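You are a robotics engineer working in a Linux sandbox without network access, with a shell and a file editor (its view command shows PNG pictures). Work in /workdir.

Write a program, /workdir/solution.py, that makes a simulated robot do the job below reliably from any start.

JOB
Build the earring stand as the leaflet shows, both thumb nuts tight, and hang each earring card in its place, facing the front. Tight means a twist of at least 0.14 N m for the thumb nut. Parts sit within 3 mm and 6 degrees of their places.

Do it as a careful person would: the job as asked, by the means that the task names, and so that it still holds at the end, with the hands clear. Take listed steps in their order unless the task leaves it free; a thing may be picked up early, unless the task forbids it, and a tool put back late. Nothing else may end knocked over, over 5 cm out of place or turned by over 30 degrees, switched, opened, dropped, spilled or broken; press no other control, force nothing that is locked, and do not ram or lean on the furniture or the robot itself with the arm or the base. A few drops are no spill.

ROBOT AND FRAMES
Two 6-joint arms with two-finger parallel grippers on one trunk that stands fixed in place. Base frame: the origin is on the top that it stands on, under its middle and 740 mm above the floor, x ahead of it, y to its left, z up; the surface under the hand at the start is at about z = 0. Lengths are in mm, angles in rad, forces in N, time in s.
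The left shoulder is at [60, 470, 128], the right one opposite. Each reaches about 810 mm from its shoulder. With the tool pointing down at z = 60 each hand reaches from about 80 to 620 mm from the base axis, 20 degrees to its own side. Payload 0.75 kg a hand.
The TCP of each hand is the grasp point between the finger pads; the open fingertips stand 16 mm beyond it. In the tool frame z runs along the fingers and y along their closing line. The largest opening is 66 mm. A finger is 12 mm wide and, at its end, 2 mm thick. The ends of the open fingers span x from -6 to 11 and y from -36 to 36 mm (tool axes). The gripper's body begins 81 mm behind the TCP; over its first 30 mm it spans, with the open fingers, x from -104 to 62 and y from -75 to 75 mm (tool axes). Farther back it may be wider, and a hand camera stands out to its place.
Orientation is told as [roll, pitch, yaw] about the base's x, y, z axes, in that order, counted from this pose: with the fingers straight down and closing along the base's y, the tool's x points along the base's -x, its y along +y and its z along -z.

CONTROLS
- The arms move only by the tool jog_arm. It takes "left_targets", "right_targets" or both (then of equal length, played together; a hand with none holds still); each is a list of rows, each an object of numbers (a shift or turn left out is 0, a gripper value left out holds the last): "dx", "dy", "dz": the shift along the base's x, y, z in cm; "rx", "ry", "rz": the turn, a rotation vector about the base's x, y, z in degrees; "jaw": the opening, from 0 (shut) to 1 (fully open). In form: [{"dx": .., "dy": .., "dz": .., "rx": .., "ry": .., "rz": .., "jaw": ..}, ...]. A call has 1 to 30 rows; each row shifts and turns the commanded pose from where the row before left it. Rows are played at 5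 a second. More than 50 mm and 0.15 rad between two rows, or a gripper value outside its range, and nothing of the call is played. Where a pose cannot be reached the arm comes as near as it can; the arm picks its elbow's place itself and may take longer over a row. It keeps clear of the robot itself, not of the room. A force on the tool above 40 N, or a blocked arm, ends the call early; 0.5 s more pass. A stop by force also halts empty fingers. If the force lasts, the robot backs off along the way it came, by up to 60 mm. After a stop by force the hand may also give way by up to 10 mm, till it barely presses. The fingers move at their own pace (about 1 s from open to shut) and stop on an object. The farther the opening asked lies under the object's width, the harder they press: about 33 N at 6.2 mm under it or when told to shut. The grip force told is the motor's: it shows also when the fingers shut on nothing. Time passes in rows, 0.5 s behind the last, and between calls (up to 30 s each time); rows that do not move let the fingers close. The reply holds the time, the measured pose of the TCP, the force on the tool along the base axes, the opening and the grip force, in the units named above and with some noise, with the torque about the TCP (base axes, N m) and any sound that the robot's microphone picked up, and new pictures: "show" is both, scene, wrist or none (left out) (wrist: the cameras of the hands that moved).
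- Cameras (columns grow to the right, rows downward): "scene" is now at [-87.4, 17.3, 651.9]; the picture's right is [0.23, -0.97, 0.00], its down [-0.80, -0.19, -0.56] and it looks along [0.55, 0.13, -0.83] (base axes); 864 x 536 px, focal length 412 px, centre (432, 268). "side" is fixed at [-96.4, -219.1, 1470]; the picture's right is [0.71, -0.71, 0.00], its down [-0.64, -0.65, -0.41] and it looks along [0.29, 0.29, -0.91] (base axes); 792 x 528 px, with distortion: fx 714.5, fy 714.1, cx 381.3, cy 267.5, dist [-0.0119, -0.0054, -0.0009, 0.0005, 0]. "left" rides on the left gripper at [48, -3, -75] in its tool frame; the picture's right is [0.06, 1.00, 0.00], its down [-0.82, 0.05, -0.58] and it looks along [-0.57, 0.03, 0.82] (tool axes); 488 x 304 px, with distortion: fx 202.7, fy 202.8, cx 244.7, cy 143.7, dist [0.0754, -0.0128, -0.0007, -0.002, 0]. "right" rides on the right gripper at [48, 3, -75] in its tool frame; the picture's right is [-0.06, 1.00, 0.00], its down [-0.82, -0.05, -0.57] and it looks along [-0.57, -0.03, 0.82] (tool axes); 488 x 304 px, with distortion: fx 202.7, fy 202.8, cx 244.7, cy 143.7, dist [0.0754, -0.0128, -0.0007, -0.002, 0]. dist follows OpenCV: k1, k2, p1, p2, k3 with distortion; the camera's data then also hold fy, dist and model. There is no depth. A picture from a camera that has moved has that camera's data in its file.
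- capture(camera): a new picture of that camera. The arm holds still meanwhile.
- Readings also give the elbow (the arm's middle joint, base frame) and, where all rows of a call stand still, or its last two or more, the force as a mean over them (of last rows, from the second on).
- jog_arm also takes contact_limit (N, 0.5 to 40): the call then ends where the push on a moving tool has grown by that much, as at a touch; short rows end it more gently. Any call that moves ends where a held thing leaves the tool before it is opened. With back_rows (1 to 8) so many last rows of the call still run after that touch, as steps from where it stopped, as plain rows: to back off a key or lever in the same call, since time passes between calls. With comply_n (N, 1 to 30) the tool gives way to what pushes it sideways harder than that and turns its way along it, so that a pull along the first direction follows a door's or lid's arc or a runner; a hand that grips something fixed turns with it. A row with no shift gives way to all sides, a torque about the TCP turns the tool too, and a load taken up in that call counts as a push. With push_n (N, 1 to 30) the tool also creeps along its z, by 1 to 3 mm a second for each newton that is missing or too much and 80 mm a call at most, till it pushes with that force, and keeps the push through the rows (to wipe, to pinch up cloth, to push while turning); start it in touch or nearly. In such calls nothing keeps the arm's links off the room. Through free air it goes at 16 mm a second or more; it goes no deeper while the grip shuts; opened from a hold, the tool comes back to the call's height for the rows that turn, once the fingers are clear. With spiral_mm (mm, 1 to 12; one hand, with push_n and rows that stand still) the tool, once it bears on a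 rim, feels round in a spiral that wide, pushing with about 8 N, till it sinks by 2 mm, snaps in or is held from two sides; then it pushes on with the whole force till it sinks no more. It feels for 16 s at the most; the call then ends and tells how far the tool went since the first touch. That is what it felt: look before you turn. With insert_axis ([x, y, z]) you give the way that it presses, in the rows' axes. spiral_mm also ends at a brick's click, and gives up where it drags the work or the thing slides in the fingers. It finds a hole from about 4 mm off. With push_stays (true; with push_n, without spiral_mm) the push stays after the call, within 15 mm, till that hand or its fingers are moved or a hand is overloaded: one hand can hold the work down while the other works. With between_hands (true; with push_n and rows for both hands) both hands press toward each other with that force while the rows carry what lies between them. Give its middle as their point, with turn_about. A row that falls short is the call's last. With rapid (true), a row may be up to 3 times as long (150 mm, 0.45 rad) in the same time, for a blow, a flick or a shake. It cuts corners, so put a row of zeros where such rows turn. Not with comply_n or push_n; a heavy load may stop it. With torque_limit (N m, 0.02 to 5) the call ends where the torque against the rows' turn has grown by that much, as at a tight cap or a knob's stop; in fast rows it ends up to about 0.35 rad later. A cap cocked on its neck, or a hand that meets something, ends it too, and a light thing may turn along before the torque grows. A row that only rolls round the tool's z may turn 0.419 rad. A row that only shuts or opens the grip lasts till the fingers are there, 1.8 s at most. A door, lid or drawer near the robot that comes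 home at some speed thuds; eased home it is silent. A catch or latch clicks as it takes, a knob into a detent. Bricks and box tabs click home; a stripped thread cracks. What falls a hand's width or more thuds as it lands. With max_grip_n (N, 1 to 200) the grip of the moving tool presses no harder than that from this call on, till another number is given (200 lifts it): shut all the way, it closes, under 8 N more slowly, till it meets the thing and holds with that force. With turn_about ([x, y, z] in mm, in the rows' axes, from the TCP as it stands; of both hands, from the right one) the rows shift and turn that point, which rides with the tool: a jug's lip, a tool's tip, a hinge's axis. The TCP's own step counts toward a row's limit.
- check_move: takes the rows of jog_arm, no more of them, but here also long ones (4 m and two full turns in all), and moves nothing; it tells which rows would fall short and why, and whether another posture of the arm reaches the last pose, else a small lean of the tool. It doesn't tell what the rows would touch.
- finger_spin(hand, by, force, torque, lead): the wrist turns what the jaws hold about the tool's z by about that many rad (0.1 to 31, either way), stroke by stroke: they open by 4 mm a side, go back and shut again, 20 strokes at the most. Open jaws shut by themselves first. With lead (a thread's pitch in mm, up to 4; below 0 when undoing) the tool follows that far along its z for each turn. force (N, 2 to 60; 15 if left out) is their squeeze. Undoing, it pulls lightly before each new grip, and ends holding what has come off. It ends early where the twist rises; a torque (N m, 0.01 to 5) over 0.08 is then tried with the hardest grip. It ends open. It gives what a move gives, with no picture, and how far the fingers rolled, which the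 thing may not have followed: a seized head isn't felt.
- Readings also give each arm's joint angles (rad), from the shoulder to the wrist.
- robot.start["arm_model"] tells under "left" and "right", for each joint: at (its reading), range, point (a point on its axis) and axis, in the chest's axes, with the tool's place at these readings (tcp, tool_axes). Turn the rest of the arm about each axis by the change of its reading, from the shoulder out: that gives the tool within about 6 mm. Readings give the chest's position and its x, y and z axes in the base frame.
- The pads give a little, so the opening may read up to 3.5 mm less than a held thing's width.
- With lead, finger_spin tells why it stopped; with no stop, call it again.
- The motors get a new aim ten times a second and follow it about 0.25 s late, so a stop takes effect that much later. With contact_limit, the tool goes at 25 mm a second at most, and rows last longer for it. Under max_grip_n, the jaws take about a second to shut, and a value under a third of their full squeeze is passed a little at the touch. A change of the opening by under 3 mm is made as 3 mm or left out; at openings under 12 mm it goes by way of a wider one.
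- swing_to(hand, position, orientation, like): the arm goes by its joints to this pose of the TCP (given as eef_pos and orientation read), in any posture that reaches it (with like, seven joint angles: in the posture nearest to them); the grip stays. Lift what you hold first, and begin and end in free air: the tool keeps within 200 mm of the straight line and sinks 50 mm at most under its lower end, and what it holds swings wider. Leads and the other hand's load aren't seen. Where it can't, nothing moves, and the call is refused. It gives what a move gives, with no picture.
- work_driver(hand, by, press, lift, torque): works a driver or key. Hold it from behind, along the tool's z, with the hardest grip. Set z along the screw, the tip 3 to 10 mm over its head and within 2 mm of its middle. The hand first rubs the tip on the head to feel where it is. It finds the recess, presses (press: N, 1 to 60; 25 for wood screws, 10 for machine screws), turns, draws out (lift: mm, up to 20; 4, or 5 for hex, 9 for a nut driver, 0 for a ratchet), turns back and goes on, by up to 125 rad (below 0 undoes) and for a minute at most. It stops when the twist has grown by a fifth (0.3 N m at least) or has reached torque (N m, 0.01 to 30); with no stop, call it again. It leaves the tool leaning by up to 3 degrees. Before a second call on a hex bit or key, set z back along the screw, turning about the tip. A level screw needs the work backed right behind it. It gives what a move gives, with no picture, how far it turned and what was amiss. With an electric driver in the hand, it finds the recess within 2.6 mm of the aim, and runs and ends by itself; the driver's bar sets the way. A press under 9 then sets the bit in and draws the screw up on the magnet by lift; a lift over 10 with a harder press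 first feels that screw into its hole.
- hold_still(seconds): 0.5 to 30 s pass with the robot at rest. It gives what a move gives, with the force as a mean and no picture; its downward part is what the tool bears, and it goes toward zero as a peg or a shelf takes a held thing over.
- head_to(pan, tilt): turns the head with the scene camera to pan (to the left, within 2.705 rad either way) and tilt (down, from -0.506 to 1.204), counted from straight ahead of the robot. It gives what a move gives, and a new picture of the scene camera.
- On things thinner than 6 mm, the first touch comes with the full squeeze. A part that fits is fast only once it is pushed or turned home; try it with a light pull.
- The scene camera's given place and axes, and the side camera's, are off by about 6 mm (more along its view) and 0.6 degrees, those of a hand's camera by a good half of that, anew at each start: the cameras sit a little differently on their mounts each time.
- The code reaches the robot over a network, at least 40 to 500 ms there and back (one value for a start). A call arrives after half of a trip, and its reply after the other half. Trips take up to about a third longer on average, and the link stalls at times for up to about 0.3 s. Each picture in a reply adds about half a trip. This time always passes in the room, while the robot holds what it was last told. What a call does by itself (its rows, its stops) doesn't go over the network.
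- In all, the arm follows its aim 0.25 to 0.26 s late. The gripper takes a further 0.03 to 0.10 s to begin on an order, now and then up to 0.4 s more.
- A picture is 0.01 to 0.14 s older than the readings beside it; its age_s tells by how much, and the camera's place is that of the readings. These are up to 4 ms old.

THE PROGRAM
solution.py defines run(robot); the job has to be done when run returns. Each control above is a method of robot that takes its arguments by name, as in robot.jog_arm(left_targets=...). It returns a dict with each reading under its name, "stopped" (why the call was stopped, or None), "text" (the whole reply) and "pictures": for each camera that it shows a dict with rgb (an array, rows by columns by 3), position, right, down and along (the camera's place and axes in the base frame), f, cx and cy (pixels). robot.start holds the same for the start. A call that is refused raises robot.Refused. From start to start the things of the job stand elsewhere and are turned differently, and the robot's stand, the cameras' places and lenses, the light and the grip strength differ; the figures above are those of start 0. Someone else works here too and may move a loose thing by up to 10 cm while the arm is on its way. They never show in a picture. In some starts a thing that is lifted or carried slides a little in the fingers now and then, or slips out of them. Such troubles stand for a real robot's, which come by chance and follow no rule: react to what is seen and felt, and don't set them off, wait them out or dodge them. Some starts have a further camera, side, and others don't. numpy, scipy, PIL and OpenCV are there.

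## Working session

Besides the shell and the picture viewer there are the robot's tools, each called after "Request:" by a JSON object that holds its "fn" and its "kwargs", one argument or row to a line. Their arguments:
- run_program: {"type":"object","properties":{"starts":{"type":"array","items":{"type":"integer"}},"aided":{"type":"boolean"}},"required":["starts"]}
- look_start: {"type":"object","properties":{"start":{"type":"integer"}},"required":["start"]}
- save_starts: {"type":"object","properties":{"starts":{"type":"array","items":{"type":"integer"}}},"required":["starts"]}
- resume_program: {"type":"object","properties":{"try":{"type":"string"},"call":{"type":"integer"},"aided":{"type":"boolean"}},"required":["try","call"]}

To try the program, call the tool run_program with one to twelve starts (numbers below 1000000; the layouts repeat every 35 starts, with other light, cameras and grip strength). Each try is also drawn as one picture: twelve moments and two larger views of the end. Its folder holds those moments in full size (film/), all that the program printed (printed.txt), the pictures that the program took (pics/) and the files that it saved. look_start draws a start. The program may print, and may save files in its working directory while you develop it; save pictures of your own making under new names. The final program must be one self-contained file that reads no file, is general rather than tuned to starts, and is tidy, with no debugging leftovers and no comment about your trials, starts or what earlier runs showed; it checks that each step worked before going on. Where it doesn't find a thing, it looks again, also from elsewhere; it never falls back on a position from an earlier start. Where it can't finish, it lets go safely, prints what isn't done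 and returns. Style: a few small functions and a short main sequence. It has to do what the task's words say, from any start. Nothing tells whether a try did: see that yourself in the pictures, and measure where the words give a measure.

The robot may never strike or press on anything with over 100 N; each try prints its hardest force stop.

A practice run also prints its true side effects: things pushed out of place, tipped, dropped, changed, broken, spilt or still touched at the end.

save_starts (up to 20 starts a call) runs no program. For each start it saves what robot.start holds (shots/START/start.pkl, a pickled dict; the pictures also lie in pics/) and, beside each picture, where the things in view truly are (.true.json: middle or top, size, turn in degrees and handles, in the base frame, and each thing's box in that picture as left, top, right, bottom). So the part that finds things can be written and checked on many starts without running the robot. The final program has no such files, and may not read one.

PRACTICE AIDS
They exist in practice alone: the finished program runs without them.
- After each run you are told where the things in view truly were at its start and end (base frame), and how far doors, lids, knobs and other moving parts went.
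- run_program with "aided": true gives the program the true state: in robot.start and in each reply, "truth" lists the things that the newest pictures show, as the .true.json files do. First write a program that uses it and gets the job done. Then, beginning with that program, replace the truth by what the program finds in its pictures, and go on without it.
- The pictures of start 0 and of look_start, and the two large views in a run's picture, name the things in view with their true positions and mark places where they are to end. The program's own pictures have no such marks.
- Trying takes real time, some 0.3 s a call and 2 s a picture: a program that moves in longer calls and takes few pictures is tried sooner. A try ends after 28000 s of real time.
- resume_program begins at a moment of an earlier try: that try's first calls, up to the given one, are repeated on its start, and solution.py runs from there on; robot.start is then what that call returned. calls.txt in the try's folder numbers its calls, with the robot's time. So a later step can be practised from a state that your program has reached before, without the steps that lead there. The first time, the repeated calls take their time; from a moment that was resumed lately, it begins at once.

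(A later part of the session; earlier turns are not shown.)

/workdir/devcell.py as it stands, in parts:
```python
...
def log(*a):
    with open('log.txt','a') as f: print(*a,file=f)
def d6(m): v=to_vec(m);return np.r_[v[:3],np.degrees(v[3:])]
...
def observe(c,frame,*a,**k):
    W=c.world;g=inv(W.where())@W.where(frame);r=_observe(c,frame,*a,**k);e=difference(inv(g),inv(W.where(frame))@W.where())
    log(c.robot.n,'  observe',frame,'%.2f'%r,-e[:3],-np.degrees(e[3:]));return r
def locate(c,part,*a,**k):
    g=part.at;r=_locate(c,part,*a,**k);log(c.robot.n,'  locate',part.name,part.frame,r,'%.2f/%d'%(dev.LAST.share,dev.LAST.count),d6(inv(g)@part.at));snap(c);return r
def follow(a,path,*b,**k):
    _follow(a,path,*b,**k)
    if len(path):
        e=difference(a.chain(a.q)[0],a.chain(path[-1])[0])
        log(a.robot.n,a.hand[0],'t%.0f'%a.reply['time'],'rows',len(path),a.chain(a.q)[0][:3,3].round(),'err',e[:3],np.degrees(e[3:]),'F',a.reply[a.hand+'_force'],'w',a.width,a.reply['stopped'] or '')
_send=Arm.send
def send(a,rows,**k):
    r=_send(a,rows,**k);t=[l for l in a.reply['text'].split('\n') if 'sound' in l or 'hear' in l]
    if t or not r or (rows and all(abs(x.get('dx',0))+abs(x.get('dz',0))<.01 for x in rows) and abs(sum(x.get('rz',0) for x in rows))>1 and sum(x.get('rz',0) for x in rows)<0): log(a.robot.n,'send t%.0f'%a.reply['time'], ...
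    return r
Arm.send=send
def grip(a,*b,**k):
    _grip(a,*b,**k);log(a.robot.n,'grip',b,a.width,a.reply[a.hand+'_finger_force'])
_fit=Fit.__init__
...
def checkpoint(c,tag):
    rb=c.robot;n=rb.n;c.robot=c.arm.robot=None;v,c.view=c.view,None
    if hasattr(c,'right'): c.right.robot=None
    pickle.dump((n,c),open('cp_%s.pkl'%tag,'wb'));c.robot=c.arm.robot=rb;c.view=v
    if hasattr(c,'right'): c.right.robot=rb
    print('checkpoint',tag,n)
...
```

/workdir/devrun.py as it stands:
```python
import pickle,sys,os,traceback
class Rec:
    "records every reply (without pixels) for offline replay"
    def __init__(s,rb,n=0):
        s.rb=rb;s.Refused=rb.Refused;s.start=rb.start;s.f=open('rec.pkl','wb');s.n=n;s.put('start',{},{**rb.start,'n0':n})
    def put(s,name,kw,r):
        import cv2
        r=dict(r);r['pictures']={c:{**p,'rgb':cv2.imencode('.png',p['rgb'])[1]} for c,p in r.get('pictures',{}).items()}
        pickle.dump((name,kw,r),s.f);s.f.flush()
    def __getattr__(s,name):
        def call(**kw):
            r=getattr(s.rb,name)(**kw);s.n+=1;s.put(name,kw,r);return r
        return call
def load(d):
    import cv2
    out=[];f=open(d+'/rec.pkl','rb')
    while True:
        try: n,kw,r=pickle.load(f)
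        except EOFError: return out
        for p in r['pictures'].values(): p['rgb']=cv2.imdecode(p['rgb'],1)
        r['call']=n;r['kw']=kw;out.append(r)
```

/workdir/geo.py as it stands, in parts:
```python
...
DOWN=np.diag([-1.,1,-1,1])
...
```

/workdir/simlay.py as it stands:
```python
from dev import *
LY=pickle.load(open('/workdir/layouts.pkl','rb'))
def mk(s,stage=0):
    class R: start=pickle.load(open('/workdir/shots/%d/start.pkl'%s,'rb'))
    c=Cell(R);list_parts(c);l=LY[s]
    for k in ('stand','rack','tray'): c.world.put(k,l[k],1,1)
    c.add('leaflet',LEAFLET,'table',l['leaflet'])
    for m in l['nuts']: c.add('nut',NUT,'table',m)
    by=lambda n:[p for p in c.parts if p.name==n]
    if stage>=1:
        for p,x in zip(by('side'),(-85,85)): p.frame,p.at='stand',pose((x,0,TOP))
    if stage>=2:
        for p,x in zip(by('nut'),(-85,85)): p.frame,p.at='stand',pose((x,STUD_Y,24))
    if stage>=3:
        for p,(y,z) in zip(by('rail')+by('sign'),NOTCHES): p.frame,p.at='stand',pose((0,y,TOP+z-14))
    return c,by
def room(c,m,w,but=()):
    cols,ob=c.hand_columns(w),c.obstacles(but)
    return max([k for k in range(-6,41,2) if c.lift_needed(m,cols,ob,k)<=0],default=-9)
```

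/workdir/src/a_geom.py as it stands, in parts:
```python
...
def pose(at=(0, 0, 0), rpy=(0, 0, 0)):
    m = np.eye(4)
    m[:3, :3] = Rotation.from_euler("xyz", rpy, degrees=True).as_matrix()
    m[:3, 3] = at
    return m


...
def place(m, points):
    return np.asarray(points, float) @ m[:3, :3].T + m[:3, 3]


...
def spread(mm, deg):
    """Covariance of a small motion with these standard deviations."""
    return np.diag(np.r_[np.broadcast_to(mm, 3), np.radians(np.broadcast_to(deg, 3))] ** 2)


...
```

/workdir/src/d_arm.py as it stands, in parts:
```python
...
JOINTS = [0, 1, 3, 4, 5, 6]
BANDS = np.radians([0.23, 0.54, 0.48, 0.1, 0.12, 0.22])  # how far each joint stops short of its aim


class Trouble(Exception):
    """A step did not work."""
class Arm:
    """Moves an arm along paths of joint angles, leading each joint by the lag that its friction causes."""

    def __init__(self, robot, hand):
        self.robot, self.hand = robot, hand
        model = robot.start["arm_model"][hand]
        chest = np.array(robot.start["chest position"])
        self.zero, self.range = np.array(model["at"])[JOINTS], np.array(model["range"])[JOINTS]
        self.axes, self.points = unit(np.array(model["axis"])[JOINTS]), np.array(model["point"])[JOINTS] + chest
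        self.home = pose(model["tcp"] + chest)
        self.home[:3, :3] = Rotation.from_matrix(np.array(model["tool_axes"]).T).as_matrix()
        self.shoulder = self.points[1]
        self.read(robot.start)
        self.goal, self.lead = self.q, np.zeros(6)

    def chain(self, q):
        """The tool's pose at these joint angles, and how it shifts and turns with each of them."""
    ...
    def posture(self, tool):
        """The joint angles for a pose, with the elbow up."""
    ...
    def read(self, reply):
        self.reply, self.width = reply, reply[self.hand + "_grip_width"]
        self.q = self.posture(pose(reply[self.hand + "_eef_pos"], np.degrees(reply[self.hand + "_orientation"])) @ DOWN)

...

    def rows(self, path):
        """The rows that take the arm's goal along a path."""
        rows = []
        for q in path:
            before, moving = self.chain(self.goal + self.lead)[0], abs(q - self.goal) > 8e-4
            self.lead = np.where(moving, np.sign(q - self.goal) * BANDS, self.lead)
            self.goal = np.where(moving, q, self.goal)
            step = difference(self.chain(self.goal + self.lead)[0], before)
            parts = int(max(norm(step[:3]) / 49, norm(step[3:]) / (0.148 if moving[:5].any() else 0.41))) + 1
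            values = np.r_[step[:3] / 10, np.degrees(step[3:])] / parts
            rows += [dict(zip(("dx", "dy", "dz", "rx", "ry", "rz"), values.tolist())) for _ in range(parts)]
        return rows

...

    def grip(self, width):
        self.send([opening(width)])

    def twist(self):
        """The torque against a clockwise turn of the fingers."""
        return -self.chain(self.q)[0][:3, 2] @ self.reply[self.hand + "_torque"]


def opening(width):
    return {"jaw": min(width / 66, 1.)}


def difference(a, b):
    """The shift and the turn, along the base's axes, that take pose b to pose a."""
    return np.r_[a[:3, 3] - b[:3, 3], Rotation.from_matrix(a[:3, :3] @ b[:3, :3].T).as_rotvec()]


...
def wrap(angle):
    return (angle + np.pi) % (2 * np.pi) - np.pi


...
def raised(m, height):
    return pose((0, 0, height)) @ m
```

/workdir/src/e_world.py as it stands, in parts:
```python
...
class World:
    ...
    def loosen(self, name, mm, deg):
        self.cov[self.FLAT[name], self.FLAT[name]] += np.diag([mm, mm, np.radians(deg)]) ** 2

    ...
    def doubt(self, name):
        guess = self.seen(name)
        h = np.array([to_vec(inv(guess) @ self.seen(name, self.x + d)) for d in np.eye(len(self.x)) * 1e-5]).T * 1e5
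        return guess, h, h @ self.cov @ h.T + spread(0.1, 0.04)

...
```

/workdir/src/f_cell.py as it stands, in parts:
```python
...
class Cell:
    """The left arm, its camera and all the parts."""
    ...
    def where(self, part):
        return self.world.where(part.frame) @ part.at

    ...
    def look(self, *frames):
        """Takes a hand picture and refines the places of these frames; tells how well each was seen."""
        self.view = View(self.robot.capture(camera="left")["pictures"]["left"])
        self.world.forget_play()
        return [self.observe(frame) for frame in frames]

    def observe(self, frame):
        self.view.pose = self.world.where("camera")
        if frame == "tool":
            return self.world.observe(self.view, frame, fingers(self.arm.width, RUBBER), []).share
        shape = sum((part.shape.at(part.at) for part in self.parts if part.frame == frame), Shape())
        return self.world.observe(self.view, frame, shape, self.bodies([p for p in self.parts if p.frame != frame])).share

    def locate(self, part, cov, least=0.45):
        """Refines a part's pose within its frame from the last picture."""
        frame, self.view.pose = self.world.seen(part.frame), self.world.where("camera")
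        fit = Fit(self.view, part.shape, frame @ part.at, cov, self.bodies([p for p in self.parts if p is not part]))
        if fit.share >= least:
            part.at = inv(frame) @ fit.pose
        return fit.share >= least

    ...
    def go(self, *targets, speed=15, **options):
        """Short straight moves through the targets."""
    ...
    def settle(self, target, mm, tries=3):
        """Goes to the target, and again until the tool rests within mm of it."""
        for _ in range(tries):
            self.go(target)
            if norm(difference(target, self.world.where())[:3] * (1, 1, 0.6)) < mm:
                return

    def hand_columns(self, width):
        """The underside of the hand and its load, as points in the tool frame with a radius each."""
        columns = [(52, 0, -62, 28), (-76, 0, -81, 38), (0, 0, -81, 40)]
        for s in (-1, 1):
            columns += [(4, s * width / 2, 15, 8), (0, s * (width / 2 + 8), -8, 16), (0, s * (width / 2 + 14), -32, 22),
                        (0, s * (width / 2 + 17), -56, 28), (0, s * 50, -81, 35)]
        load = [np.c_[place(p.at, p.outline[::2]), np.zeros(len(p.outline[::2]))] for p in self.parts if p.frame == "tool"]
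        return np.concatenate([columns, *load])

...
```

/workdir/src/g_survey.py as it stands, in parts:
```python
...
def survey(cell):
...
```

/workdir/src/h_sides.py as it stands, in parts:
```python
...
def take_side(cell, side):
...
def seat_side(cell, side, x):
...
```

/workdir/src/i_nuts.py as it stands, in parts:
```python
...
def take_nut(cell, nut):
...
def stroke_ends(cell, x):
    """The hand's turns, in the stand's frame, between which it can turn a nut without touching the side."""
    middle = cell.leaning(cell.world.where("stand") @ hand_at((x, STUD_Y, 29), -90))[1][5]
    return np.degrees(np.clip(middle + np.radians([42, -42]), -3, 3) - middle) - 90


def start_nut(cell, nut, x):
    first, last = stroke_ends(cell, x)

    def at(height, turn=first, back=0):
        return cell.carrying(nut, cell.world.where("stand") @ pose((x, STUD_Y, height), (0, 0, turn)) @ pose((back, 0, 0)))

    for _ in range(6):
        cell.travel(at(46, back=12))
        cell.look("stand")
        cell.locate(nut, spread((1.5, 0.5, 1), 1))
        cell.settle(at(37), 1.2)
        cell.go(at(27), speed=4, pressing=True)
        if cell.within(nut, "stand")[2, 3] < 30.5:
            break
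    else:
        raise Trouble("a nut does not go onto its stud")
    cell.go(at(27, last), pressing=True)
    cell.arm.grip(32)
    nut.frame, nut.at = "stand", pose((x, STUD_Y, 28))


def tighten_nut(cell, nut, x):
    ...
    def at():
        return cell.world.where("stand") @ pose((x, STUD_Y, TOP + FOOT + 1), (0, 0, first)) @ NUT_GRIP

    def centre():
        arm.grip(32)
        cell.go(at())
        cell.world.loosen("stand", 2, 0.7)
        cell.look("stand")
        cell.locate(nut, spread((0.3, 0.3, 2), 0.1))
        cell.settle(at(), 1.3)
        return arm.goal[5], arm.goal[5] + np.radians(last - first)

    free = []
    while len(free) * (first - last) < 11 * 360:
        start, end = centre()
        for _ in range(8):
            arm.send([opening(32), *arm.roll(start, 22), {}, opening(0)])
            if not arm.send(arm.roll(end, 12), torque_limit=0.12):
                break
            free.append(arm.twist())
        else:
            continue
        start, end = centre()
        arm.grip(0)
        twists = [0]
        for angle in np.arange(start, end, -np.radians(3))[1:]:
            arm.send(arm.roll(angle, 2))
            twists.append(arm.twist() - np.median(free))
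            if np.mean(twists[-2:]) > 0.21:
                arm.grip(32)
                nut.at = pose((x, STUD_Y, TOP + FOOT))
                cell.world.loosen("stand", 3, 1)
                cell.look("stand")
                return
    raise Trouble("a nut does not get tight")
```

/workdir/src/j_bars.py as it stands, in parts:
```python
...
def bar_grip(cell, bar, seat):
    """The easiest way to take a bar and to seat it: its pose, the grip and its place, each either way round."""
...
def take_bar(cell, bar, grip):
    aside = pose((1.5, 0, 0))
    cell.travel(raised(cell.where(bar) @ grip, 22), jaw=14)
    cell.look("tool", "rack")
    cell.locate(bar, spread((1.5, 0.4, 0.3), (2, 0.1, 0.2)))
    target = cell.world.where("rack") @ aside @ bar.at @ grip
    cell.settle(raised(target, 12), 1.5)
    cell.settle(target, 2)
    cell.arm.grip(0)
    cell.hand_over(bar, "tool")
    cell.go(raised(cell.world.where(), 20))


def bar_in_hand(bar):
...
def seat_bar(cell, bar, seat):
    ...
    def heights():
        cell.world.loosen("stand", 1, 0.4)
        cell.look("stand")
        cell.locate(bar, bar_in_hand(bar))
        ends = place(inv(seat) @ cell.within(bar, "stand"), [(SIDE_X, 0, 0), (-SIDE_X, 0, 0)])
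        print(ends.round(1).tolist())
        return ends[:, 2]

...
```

```bash
cd /workdir && python ov.py 020 65 74 90 250 262 270 s=1 c=3 && cp v/a.png v/b.png && python - <<'E'
import cv2,glob,numpy as np
fs=sorted(glob.glob('/workdir/runs/020_start0/film/*.png'));print([f.split('/')[-1] for f in fs],cv2.imread(fs[0]).shape)
b=cv2.imread('/workdir/v/b.png');ims=[cv2.resize(cv2.imread(f),(488,int(488*cv2.imread(f).shape[0]/cv2.imread(f).shape[1]))) for f in fs[-3:]]
cv2.imwrite('/workdir/v/a.png',np.vstack([b[:,:1464],np.hstack(ims)]))
E
```

```text
['00_0s.png', '01_34s.png', '02_57s.png', '03_79s.png', '04_105s.png', '05_134s.png', '06_182s.png', '07_227s.png', '08_287s.png', '09_357s.png', '10_442s.png', '11_546s.png'] (400, 640, 3)
```

View /workdir/v/a.png

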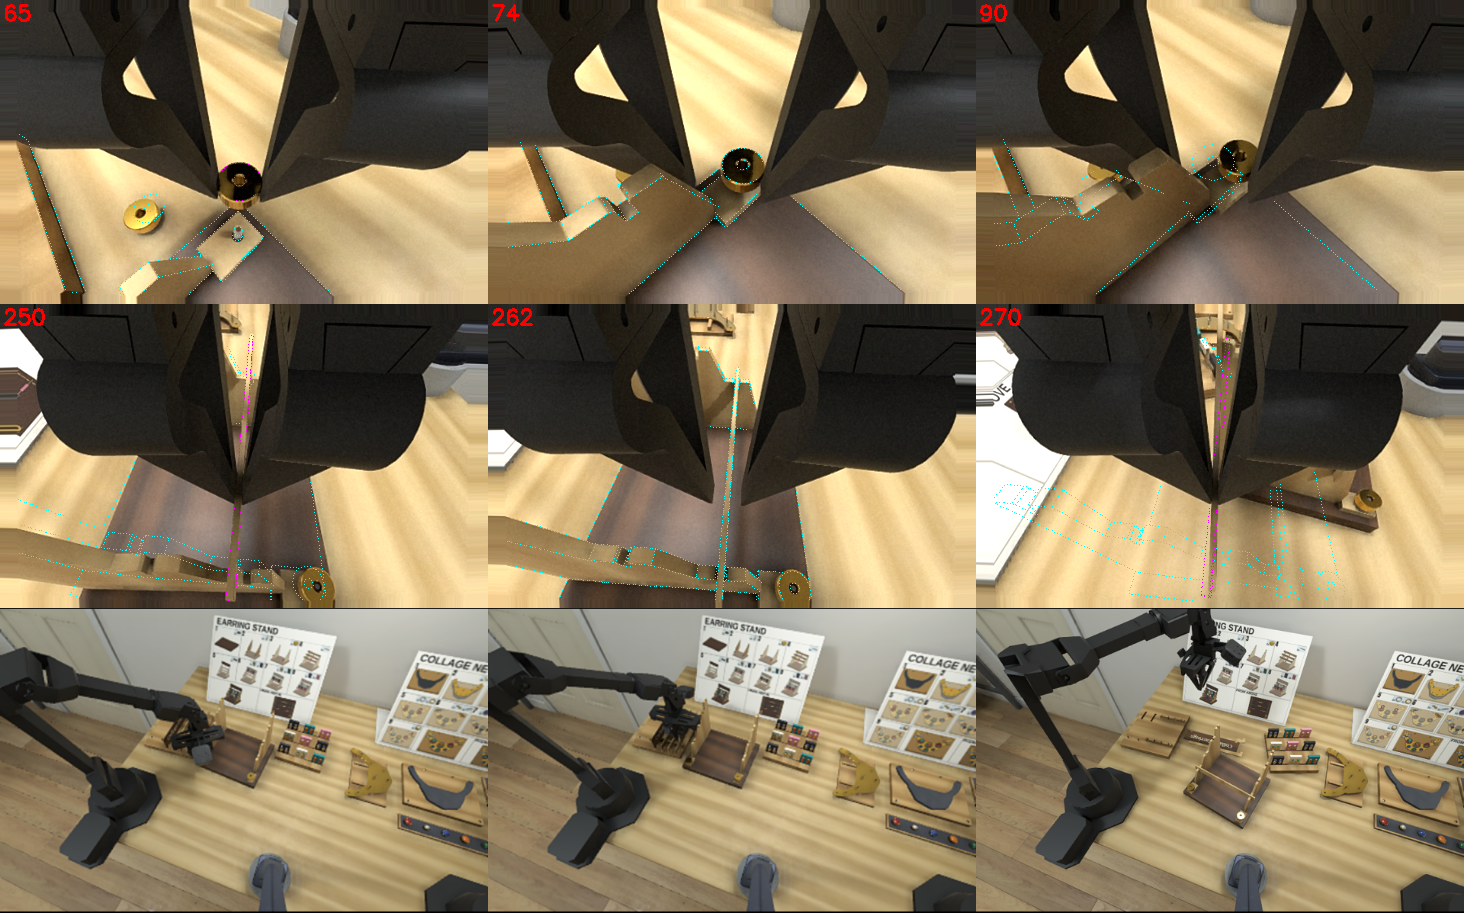

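```bash
cd /workdir && cat > t11.py <<'E'
from dev import *
from devrun import load
L=load('runs/020_start0');S={};f=open('runs/020_start0/states.pkl','rb')
while True:
    try: s=pickle.load(f);S[s[0]]=s
    except EOFError: break
for n in (263,269):
    r=L[n-1];m=pose(r['left_eef_pos'],np.degrees(r['left_orientation']))@DOWN;print(n,L[n]['time']-r['time'])
    for w in L[n]['kw']['left_targets']:
        m=m.copy();m[:3,3]+=[10*w.get(k,0) for k in ('dx','dy','dz')];m[:3,:3]=Rotation.from_rotvec(np.radians([w.get(k,0) for k in ('rx','ry','rz')])).as_matrix()@m[:3,:3]
        print(m[:3,3].round(),'near',place(m,(47,0,27)).round(),'far',place(m,(-149,0,27)).round())
print([(k,m[:3,3].round()) for k,fr,m in S[262][4] if k in('side','base')])
E
python t11.py
```

```text
Traceback (most recent call last):
  File "/workdir/t11.py", line 8, in <module>
    r=L[n-1];m=pose(r['left_eef_pos'],np.degrees(r['left_orientation']))@DOWN;print(n,L[n]['time']-r['time'])
                    ~^^^^^^^^^^^^^^^^
KeyError: 'left_eef_pos'
```

```bash
cd /workdir && sed -i 's/for n in (263,269):/for n in (269,):/' t11.py && python t11.py
```

```text
269 4.0
[307. 390.  81.] near [258. 391.  57.] far [454. 388.  46.]
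[308. 383.  91.] near [260. 389.  67.] far [455. 366.  55.]
[311. 373. 111.] near [264. 385.  87.] far [454. 338.  75.]
[313. 367. 144.] near [267. 383. 120.] far [453. 321. 109.]
[312. 363. 179.] near [267. 382. 154.] far [447. 305. 143.]
[314. 354. 184.] near [271. 379. 160.] far [440. 280. 146.]
[317. 344. 184.] near [278. 374. 160.] far [431. 251. 147.]
[319. 334. 184.] near [285. 369. 160.] far [418. 226. 147.]
[321. 324. 177.] near [293. 363. 153.] far [405. 202. 142.]
[323. 314. 173.] near [301. 356. 149.] far [389. 182. 138.]
[325. 304. 173.] near [308. 350. 148.] far [371. 164. 139.]
[327. 294. 173.] near [317. 341. 148.] far [353. 149. 140.]
[329. 285. 173.] near [325. 333. 148.] far [335. 137. 141.]
[331. 275. 173.] near [334. 323. 147.] far [317. 128. 142.]
[328. 276. 148.] near [331. 324. 123.] far [312. 129. 116.]
[328. 276. 136.] near [331. 324. 111.] far [311. 129. 105.]
[328. 276. 136.] near [331. 324. 111.] far [311. 129. 105.]
[('base', array([326., 213.,   0.])), ('side', array([322., 128.,  16.])), ('side', array([330., 298.,  16.]))]
```

```bash
cd /workdir && cat > fr5.py <<'E'
from dev import *
from devrun import load
def series(run):
    L=load(glob.glob('runs/%s_*'%run)[0])
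    class R: start=L[0]
    a=Arm(R,'left');m=a.chain(a.q)[0];cq=a.q.copy();seg=0;out=[];anchor=cq.copy();dirn=np.zeros(6)
    for n,r in enumerate(L[1:],1):
        if r['call']!='jog_arm' or 'left_targets' not in r['kw']: continue
        a.read(r);play=None
        if r['stopped']: m=a.chain(a.q)[0];cq=a.q.copy();seg+=1;anchor=cq.copy();continue
        for w in r['kw']['left_targets']:
            m=m.copy();m[:3,3]+=[10*w.get(k,0) for k in ('dx','dy','dz')];m[:3,:3]=Rotation.from_rotvec(np.radians([w.get(k,0) for k in ('rx','ry','rz')])).as_matrix()@m[:3,:3]
            q=a.posture(m);q[5]=cq[5]+wrap(q[5]-cq[5]);cq=q;B=np.radians([.25,.55,.5,.12,.12,.22]);anchor=np.clip(anchor,cq-B,cq+B)
        T,J=a.chain(a.q);F=np.r_[r['left_force'],np.array(r['left_torque'])*1e3]
        out.append(dict(n=n,seg=seg,q=a.q.copy(),c=cq.copy(),s=(cq-anchor)/B,T=T,J=J,tau=J.T@F/1e3,F=F[:3],w=a.width))
    return a,out
if __name__=='__main__':
    a,D=series(sys.argv[1]);D=[d for d in D if norm(d['F'])<6 and d['seg'] in eval(sys.argv[2])];print(len(D))
    for j in range(6):
        y=np.degrees([wrap(d['c'][j]-d['q'][j]) for d in D]);segs=sorted({d['seg'] for d in D})
        def feats(d):
            T,J=d['T'],d['J'];ax=J[3:,j]
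            return [J[2,j]/100]+[np.cross(ax,T[:3,k])[2] for k in range(3)]+([np.sin(d['q'][1]),np.cos(d['q'][1]),np.cos(d['q'][1]+d['q'][2])] if j==1 else [np.cos(d['q'][1]+d['q'][2])] if j==2 else [])
        C=np.array([[d['seg']==s for s in segs] for d in D],float);G=np.array([feats(d) for d in D]);S=np.array([[d['s'][j]] for d in D]);Tq=np.array([[d['tau'][j]] for d in D])
        for name,X in (('const+dir',np.c_[C,S]),('+grav',np.c_[C,S,G]),('tau',np.c_[C,Tq]),('tau+grav',np.c_[C,Tq,G])):
            w=np.linalg.solve(X.T@X+1e-3*np.eye(X.shape[1]),X.T@y);print(j+1,name,'rms %.3f'%np.std(y-X@w),w.round(2))
E
python fr5.py 020 "range(9)"
```

```text
227
1 const+dir rms 0.321 [ 0.16 -0.62 -0.09 -0.39  0.33]
1 +grav rms 0.321 [ 0.16 -0.62 -0.09 -0.39  0.33  0.    0.    0.    0.  ]
1 tau rms 0.396 [ 0.2  -0.7  -0.34 -0.49 -0.58]
1 tau+grav rms 0.396 [ 0.2  -0.7  -0.34 -0.49 -0.58  0.    0.    0.    0.  ]
2 const+dir rms 0.495 [-0.22  0.26 -0.42 -0.65  0.55]
2 +grav rms 0.338 [ 5.24  5.41  4.63  4.79  0.52  0.23 -0.3   0.11 -7.2  -1.54 -3.89  0.49]
2 tau rms 0.661 [-0.15  0.38  0.09 -0.43 -0.45]
2 tau+grav rms 0.513 [ 5.29  5.62  5.3   5.12 -0.4  -0.23 -0.49  0.38 -5.39 -3.14 -5.34  0.58]
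3 const+dir rms 0.544 [-0.44  0.2   0.11  0.18  0.5 ]
3 +grav rms 0.492 [-8.61 -8.1  -8.24 -8.15  0.46 -2.36  0.11 -0.27 11.99 -3.46]
3 tau rms 0.663 [-0.38  0.15 -0.    0.23 -0.44]
3 tau+grav rms 0.567 [-5.33 -5.05 -5.34 -5.12 -0.42 -1.18  0.43 -0.5  11.86 -2.78]
4 const+dir rms 0.439 [-0.12  0.76  0.08  0.64  0.37]
4 +grav rms 0.368 [-0.23  0.85  0.1   0.58  0.36 -5.11 -0.12 -0.19 -2.66]
4 tau rms 0.554 [-0.2   0.7   0.42  0.64 -0.54]
4 tau+grav rms 0.488 [-0.35  0.79  0.41  0.47 -0.49 -4.95 -0.22 -0.31 -2.61]
5 const+dir rms 0.718 [-0.45 -0.71 -0.21 -0.37  0.34]
5 +grav rms 0.663 [ 0.26  0.25  0.82  0.76  0.3  -5.3  -0.22  0.3  -2.65]
5 tau rms 0.787 [-0.43 -0.76  0.07 -0.44 -0.17]
5 tau+grav rms 0.702 [ 0.35  0.07  0.94  0.87 -0.02 -4.77 -0.51  0.47 -2.39]
6 const+dir rms 0.633 [ 0.21 -0.92 -1.17 -0.85  0.11]
6 +grav rms 0.605 [ 0.21 -1.11 -1.32 -0.66  0.14  0.    0.09 -5.21  0.  ]
6 tau rms 0.640 [ 0.21 -0.93 -1.18 -0.85 -0.52]
6 tau+grav rms 0.615 [ 0.21 -1.14 -1.34 -0.69 -1.1   0.    1.21 -4.96 -0.  ]
```

```bash
cd /workdir && cat > fr6.py <<'E'
from fr5 import *
def fit(run,segs,grav=True,usetau=False,show=True):
    a,D=series(run);D=[d for d in D if norm(d['F'])<6 and d['seg'] in segs];segs=sorted({d['seg'] for d in D});X=[];Y=[]
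    for d in D:
        T,J=d['T'],d['J'];M=np.zeros((6,6*len(segs)));k=segs.index(d['seg']);B=np.eye(6);B[3:,3:]=T[:3,:3]*np.pi/180;M[:,6*k:6*k+6]=-np.degrees(inv(J)@B)
        G=np.zeros((6,6));G[1,0]=J[2,1]/500;G[1,1]=np.sin(d['q'][1]);G[2,2]=J[2,2]/300;G[3,3]=np.cross(J[3:,3],T[:3,0])[2];G[4,4]=np.cross(J[3:,4],T[:3,0])[2];G[4,5]=np.cross(J[3:,4],T[:3,2])[2]
        X.append(np.c_[M,np.diag(d['tau'] if usetau else d['s']),G*grav]);Y.append(np.degrees(wrap(d['c']-d['q'])))
    X,Y=np.array(X),np.array(Y);A=X.reshape(-1,X.shape[2]);y=Y.ravel();wt=np.ones(len(y))
    for _ in range(8):
        w=np.linalg.solve(A.T@(A*wt[:,None])+1e-3*np.eye(A.shape[1]),A.T@(y*wt));r=y-A@w;wt=1/(1+(r/.3)**2)
    r=r.reshape(-1,6);print(run,len(D),'rms',r.std(0).round(2),'mad',(1.48*np.median(abs(r),0)).round(2));n=6*len(segs)
    print('  offsets',w[:n].reshape(-1,6).round(2).tolist());print('  bands',w[n:n+6].round(2),'grav',w[n+6:].round(2));print('  start rpy',np.degrees(load(glob.glob('runs/%s_*'%run)[0])[0]['left_orientation']))
    return D,r
if __name__=='__main__':
    fit('020',range(9));fit('020',range(9),False);fit('020',range(9),True,True);fit('015',[0]);fit('011',[0]);fit('003',[0])
E
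python fr6.py
```

```text
020 227 rms [0.25 0.18 0.2  0.15 0.2  0.25] mad [0.19 0.18 0.16 0.15 0.19 0.23]
  offsets [[0.68, 0.28, 4.28, 0.46, -0.96, -0.09], [0.78, -2.52, 6.02, -0.21, 1.09, 0.12], [1.66, -1.81, 1.95, -0.3, 0.36, -0.8], [2.37, -1.53, 2.49, -0.83, -0.18, -0.12]]
  bands [0.15 0.45 0.37 0.06 0.12 0.26] grav [ 1.   -0.28  0.49 -0.23 -0.21 -1.81]
  start rpy [ 0.52  0.86 -0.11]
020 227 rms [0.26 0.51 0.23 0.18 0.22 0.27] mad [0.19 0.48 0.37 0.15 0.3  0.25]
  offsets [[-0.07, 0.62, 3.63, 0.4, -0.79, -0.04], [0.71, -1.93, 4.61, -0.01, 1.08, 0.14], [0.08, -0.1, 0.37, 0.07, 0.22, -0.81], [1.51, -1.26, 1.94, -0.8, 0.04, -0.1]]
  bands [0.18 0.05 0.36 0.14 0.13 0.27] grav [0. 0. 0. 0. 0. 0.]
  start rpy [ 0.52  0.86 -0.11]
020 227 rms [0.22 0.42 0.29 0.18 0.21 0.3 ] mad [0.2  0.34 0.31 0.16 0.2  0.28]
  offsets [[0.52, 0.38, 4.68, 0.52, -1.01, -0.1], [0.73, -2.2, 6.33, -0.12, 1.16, 0.21], [1.69, -2.52, 3.68, -0.62, 0.62, -0.3], [2.37, -1.66, 3.39, -0.93, -0.32, 0.01]]
  bands [-0.64 -0.32 -0.46 -0.13 -0.07 -3.68] grav [ 0.84  0.19  0.46 -0.18 -0.27 -0.94]
  start rpy [ 0.52  0.86 -0.11]
015 32 rms [0.12 0.14 0.19 0.15 0.14 0.2 ] mad [0.16 0.11 0.13 0.15 0.14 0.21]
  offsets [[-0.51, 0.11, 5.37, 0.36, -0.64, -0.08]]
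  bands [0.19 0.5  0.45 0.12 0.11 0.29] grav [1.18 0.12 0.81 0.06 0.43 4.06]
  start rpy [ 0.52  0.86 -0.11]
011 83 rms [0.09 0.13 0.18 0.13 0.16 0.16] mad [0.09 0.11 0.16 0.13 0.17 0.16]
  offsets [[-1.9, -0.34, 4.71, 1.51, -1.18, -0.17]]
  bands [0.22 0.63 0.31 0.16 0.02 0.25] grav [ 2.33 -0.02 -0.76  0.6  -2.1  -2.45]
  start rpy [ 0.52  0.86 -0.11]Traceback (most recent call last):
  File "/workdir/fr6.py", line 15, in <module>
    fit('020',range(9));fit('020',range(9),False);fit('020',range(9),True,True);fit('015',[0]);fit('011',[0]);fit('003',[0])
                                                                                                              ~~~^^^^^^^^^^^
  File "/workdir/fr6.py", line 3, in fit
    a,D=series(run);D=[d for d in D if norm(d['F'])<6 and d['seg'] in segs];segs=sorted({d['seg'] for d in D});X=[];Y=[]
        ~~~~~~^^^^^
  File "/workdir/fr5.py", line 4, in series
    L=load(glob.glob('runs/%s_*'%run)[0])
  File "/workdir/devrun.py", line 16, in load
    out=[];f=open(d+'/rec.pkl','rb')
             ~~~~^^^^^^^^^^^^^^^^^^^
FileNotFoundError: [Errno 2] No such file or directory: 'runs/003_start13/rec.pkl'
```

```bash
cd /workdir
python - <<'E'
s=open('src/d_arm.py').read()
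s=s.replace('''BANDS = np.radians([0.23, 0.54, 0.48, 0.1, 0.12, 0.22])  # how far each joint stops short of its aim
''','''BANDS = np.radians([0.2, 0.5, 0.4, 0.1, 0.12, 0.25])  # how far each joint stops short of its aim
''')
s=s.replace('''    """Moves an arm along paths of joint angles, leading each joint by the lag that its friction causes."""''','''    """Moves an arm along paths of joint angles. It learns how far the joints sag and lag, and aims ahead by that."""''')
s=s.replace('''        self.goal, self.lead = self.q, np.zeros(6)

    def chain''','''        self.lag = np.r_[np.zeros(6), np.radians([1, 0.5]), BANDS]
        self.doubt = np.diag(np.r_[np.zeros(6), np.radians([0.4, 0.3]), BANDS / 3] ** 2)
        self.restart()

    def chain''')
a=s.index("    def rows(self");b=s.index("    def grip(self")
s=s[:a]+'''    def lags(self, q):
        """What each figure of the lag adds to the joints' aim: an offset of the command, sag and friction."""
        tool, jacobian = self.chain(q)
        axes, sag = np.eye(6), np.zeros((6, 2))
        axes[3:, 3:], sag[1, 0], sag[2, 1] = tool[:3, :3], jacobian[2, 1] / 500, jacobian[2, 2] / 300
        return np.c_[np.linalg.solve(jacobian, axes), sag, np.diag(self.way)]

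    def restart(self):
        """At first, and after a stop, the arm is aimed about where it is."""
        self.goal, self.way, self.missed = self.q, np.zeros(6), np.zeros(6)
        self.lag[:6], self.doubt[:6], self.doubt[:, :6] = 0, 0, 0
        self.doubt[:6, :6] = spread(2.5, 0.7)
        self.command = self.chain(self.q + self.lags(self.q) @ self.lag)[0]

    def rows(self, path, nudge=0):
        """The rows that take the arm's goal along a path."""
        rows = []
        for q in path:
            moving = abs(q - self.goal) > 8e-4
            self.goal, self.way = np.where(moving, q, self.goal), np.where(moving, np.sign(q - self.goal), self.way)
            before, self.command = self.command, self.chain(self.goal + self.lags(self.goal) @ self.lag + nudge)[0]
            step = difference(self.command, before)
            parts = int(max(norm(step[:3]) / 49, norm(step[3:]) / 0.148)) + 1
            rows += [row(step / parts) for _ in range(parts)]
        return rows

    def roll(self, angle, rate):
        """The rows that turn the last joint alone to this angle, by rate degrees each."""
        turn = self.chain(self.goal + self.lags(self.goal)[:, 6:] @ self.lag[6:])[1][3:, 5] * (angle - self.goal[5])
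        self.command[:3, :3] = Rotation.from_rotvec(turn).as_matrix() @ self.command[:3, :3]
        self.goal, count = np.r_[self.goal[:5], angle], int(norm(turn) / np.radians(rate)) + 1
        return [row(np.r_[0, 0, 0, turn / count]) for _ in range(count)]

    def relax(self):
        """The rows that leave the arm resting where it is, pulling in no direction."""
        self.goal, self.way = self.q, np.zeros(6)
        return self.rows([self.q])

    def send(self, rows, **options):
        """Plays rows; tells whether they ran to their end."""
        rows = rows + [{}]
        for k in range(0, len(rows), 30):
            self.read(self.robot.jog_arm(**{self.hand + "_targets": rows[k:k + 30]}, **options))
            if self.reply["stopped"]:
                self.restart()
                return False
        return True

    def follow(self, path, jaw=None, pressing=False, nudge=0):
        """Plays a path. When pressing, the aim stays beyond where the tool has come to rest."""
        start, rows = self.q, self.rows(path, nudge) or [{}]
        if jaw is not None:
            rows[len(rows) // 2].update(opening(jaw))
        if not self.send(rows):
            raise Trouble("a move was cut short: " + self.reply["stopped"])
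        if not pressing:
            self.missed, h = wrap(self.goal - self.q), self.lags(self.goal)
            noise = np.where(abs(self.q - start) > 0.01, 0.0035, 0.01) + np.maximum(abs(self.missed) - 0.02, 0)
            gain = self.doubt @ h.T @ inv(h @ self.doubt @ h.T + np.diag(noise ** 2))
            self.lag, self.doubt = self.lag + gain @ (self.missed + nudge), self.doubt - gain @ h @ self.doubt
            self.doubt[:6, :6] += spread(0.15, 0.03)
            self.goal = self.q

'''+s[b:]
s=s.replace('''def opening(width):''','''def row(step):
    return dict(zip(("dx", "dy", "dz", "rx", "ry", "rz"), np.r_[step[:3] / 10, np.degrees(step[3:])].tolist()))


def opening(width):''')
open('src/d_arm.py','w').write(s)

s=open('src/f_cell.py').read()
s=s.replace('''        for _ in range(tries):
            self.go(target)
            if norm(difference(target, self.world.where())[:3] * (1, 1, 0.6)) < mm:
                return
''','''        nudge = 0
        for _ in range(tries):
            self.go(target, nudge=nudge)
            if norm(difference(target, self.world.where())[:3] * (1, 1, 0.6)) < mm:
                return
            nudge = nudge + np.clip(0.4 * self.arm.missed, -0.003, 0.003)
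''')
s=s.replace("load = [np.c_[place(p.at, p.outline[::2]), np.zeros(len(p.outline[::2]))] for p in self.parts if p.frame == \"tool\"]","load = [np.c_[place(p.at, p.outline), np.zeros(len(p.outline))] for p in self.parts if p.frame == \"tool\"]")
s=s.replace('''    def locate(self, part''','''    def track(self, frame):
        """Takes a hand picture in which this frame has to be found, though it may have shifted."""
        self.look()
        for mm, deg in ((1.5, 0.5), (4, 1.5), (10, 4)):
            self.world.loosen(frame, mm, deg)
            if self.observe(frame) >= 0.5:
                return
        raise Trouble(f"the {frame} is not where it was")

    def locate(self, part''')
open('src/f_cell.py','w').write(s)

s=open('src/h_sides.py').read()
s=s.replace('''    cell.look("tool", "rack")''','''    cell.track("rack")''').replace('cell.look("stand")','cell.track("stand")')
open('src/h_sides.py','w').write(s)
s=open('src/j_bars.py').read()
s=s.replace('''    cell.look("tool", "rack")''','''    cell.track("rack")''').replace('''        cell.world.loosen("stand", 1, 0.4)
        cell.look("stand")''','''        cell.track("stand")''')
open('src/j_bars.py','w').write(s)
s=open('src/i_nuts.py').read()
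s=s.replace('''        cell.world.loosen("stand", 2, 0.7)
        cell.look("stand")''','''        cell.track("stand")''').replace('''                cell.world.loosen("stand", 3, 1)
                cell.look("stand")
''','''                cell.go(raised(cell.world.where(), 20))
                cell.track("stand")
''').replace('cell.look("stand")','cell.track("stand")').replace("np.radians([42, -42])","np.radians([40, -40])")
s=s.replace('''        cell.settle(at(), 1.3)
''','''        cell.settle(at(), 1.3)
        arm.send(arm.relax())
''')
s=s.replace('''            if not arm.send(arm.roll(end, 12), torque_limit=0.12):
                break
''','''            if not arm.send(arm.roll(end, 12), torque_limit=0.12):
                break
            if arm.width < 19.7:
                break
''')
open('src/i_nuts.py','w').write(s)
s=open('devcell.py').read()
s=s.replace("""    if len(path):
        e=difference""","""    if len(path):
        e=difference""")
a=s.index("_send=Arm.send");b=s.index("def grip(a,*b")
s=s[:a]+'''_send=Arm.send
def send(a,rows,**k):
    r=_send(a,rows,**k);t=[l for l in a.reply['text'].split('\\n') if 'heard' in l]
    if t or not r or (rows and all(x.get('dx',0)==0 for x in rows) and sum(x.get('rz',0) for x in rows)<-1): log(a.robot.n,'send t%.0f'%a.reply['time'],'j6 %.0f twist %.2f'%(np.degrees(a.q[5]),a.twist()),a.width,(a.reply['stopped'] or '')[:75],*t)
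    return r
Arm.send=send
'''+s[b:]
s=s.replace("a.chain(a.q)[0][:3,3].round(),'err',e[:3],np.degrees(e[3:]),'F'","a.chain(a.q)[0][:3,3].round(),'err',e[:3].round(1),np.degrees(e[3:]).round(1),'F'")
s=s.replace("'%.2f'%r,-e[:3],-np.degrees(e[3:]))","'%.2f'%r,-e[:3].round(1),-np.degrees(e[3:]).round(1))").replace("d6(inv(g)@part.at));snap","d6(inv(g)@part.at).round(1));snap")
open('devcell.py','w').write(s)
E
cat > lg.py <<'E'
"lg.py RUN from to [filter-out regex]: compact log"
import sys,glob,re
d=glob.glob('/workdir/runs/%s_*'%sys.argv[1])[0];a,b=int(sys.argv[2]),int(sys.argv[3]);skip=sys.argv[4] if len(sys.argv)>4 else 'observe tool|grip'
n=0;tw=[]
for l in open(d+'/log.txt'):
    m=re.match(r'(\d+) ',l)
    if m: n=int(m[1])
    if not a<=n<=b or re.search(skip,l): continue
    m=re.match(r'\d+ send t\d+ j6 \S+ twist (\S+) (\S+) $',l)
    if m: tw.append(m[1][-3:]+('' if float(m[2])>20 else '/'+m[2]));continue
    if tw: print('   tw',*tw);tw=[]
    l=re.sub(r'(?<=[\[ ])-?0\.(?=[ \]])','0',l);l=re.sub(r'\. ',' ',l);l=re.sub(r'\s+',' ',l).replace('[ ','[').replace(' ]',']').replace('.]',']').replace(', ',' ').replace('observe','ob').replace('locate','lo').replace('rows ','r').replace(' l t',' t')
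    print(l[:170])
E
cat > solution.py <<'E'
import sys; sys.path.insert(0,'/workdir')
from devcell import *
dev.print=log
def run(robot):
    c=Cell(Rec(robot));W=c.world;arm=c.arm
    survey(c);by=lambda n:[p for p in c.parts if p.name==n]
    try:
        for side,X in zip(by('side'),(85,-85)):
            take_side(c,side);seat_side(c,side,X)
        checkpoint(c,'sides')
        for nut,X in zip(by('nut'),(85,-85)):
            take_nut(c,nut);start_nut(c,nut,X);tighten_nut(c,nut,X)
        checkpoint(c,'nuts')
        for bar,(y,z) in zip(by('rail')+by('sign'),NOTCHES):
            bar.at,grip,seat=bar_grip(c,bar,pose((0,y,TOP+z-14)))
            take_bar(c,bar,grip);seat_bar(c,bar,seat);c.look('stand')
        checkpoint(c,'bars')
    except Trouble as e: print(e)
    log('lag',c.arm.lag[:3],np.degrees(c.arm.lag[3:]))
E
```

```text
(no output)
```

Request:
{"fn": "run_program", "kwargs": {
  "starts": [0],
  "aided": true
}}

```text
start 0: the program ran to its end; ended at 694 s after 358 calls; force stops 0; side effects: none; picture: runs/021_start0/film.png
truly, at the start (base frame, mm): earring stand base middle [346.0, 212.0, 18.0], turned -90.0 degrees; stepped side middle [361.0, 518.0, 84.0], turned -87.0 degrees; stepped side middle [363.0, 478.0, 84.0], turned -87.0 degrees; card rail middle [360.0, 364.0, 32.0], turned 3.0 degrees; card rail middle [359.0, 390.0, 32.0], turned 3.0 degrees; card rail middle [358.0, 416.0, 32.0], turned 3.0 degrees; stall sign middle [357.0, 441.0, 45.0], turned 3.0 degrees; earring card middle [436.0, 3.0, 31.0], turned -93.0 degrees; earring card middle [383.0, 62.0, 31.0], turned -93.0 degrees; earring card middle [489.0, -56.0, 31.0], turned -93.0 degrees; earring card middle [378.0, -50.0, 31.0], turned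 -93.0 degrees; earring card middle [439.0, 59.0, 31.0], turned -93.0 degrees; earring card middle [492.0, 0.0, 31.0], turned -93.0 degrees; earring card middle [433.0, -53.0, 31.0], turned -93.0 degrees; earring card middle [380.0, 6.0, 31.0], turned -93.0 degrees; earring card middle [495.0, 56.0, 31.0], turned -93.0 degrees
truly, at the end (base frame, mm): earring stand base middle [340.0, 221.0, 18.0], turned -93.0 degrees; stepped side middle [346.0, 306.0, 84.0], turned -93.0 degrees; stepped side middle [337.0, 136.0, 84.0], turned -92.0 degrees; card rail middle [316.0, 223.0, 78.0], turned -92.0 degrees; card rail middle [354.0, 221.0, 102.0], turned -93.0 degrees; card rail middle [391.0, 219.0, 130.0], turned -93.0 degrees; stall sign middle [418.0, 218.0, 171.0], turned -93.0 degrees; earring card middle [436.0, 3.0, 31.0], turned -93.0 degrees; earring card middle [383.0, 62.0, 31.0], turned -93.0 degrees; earring card middle [489.0, -56.0, 31.0], turned -93.0 degrees; earring card middle [378.0, -50.0, 31.0], turned -93.0 degrees; earring card middle [439.0, 59.0, 31.0], turned -93.0 degrees; earring card middle [492.0, 0.0, 31.0], turned -93.0 degrees; earring card middle [433.0, -53.0, 31.0], turned -93.0 degrees; earring card middle [380.0, 6.0, 31.0], turned -93.0 degrees; earring card middle [495.0, 56.0, 31.0], turned -93.0 degrees
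checkpoint sides 37
checkpoint nuts 272
checkpoint bars 358
```

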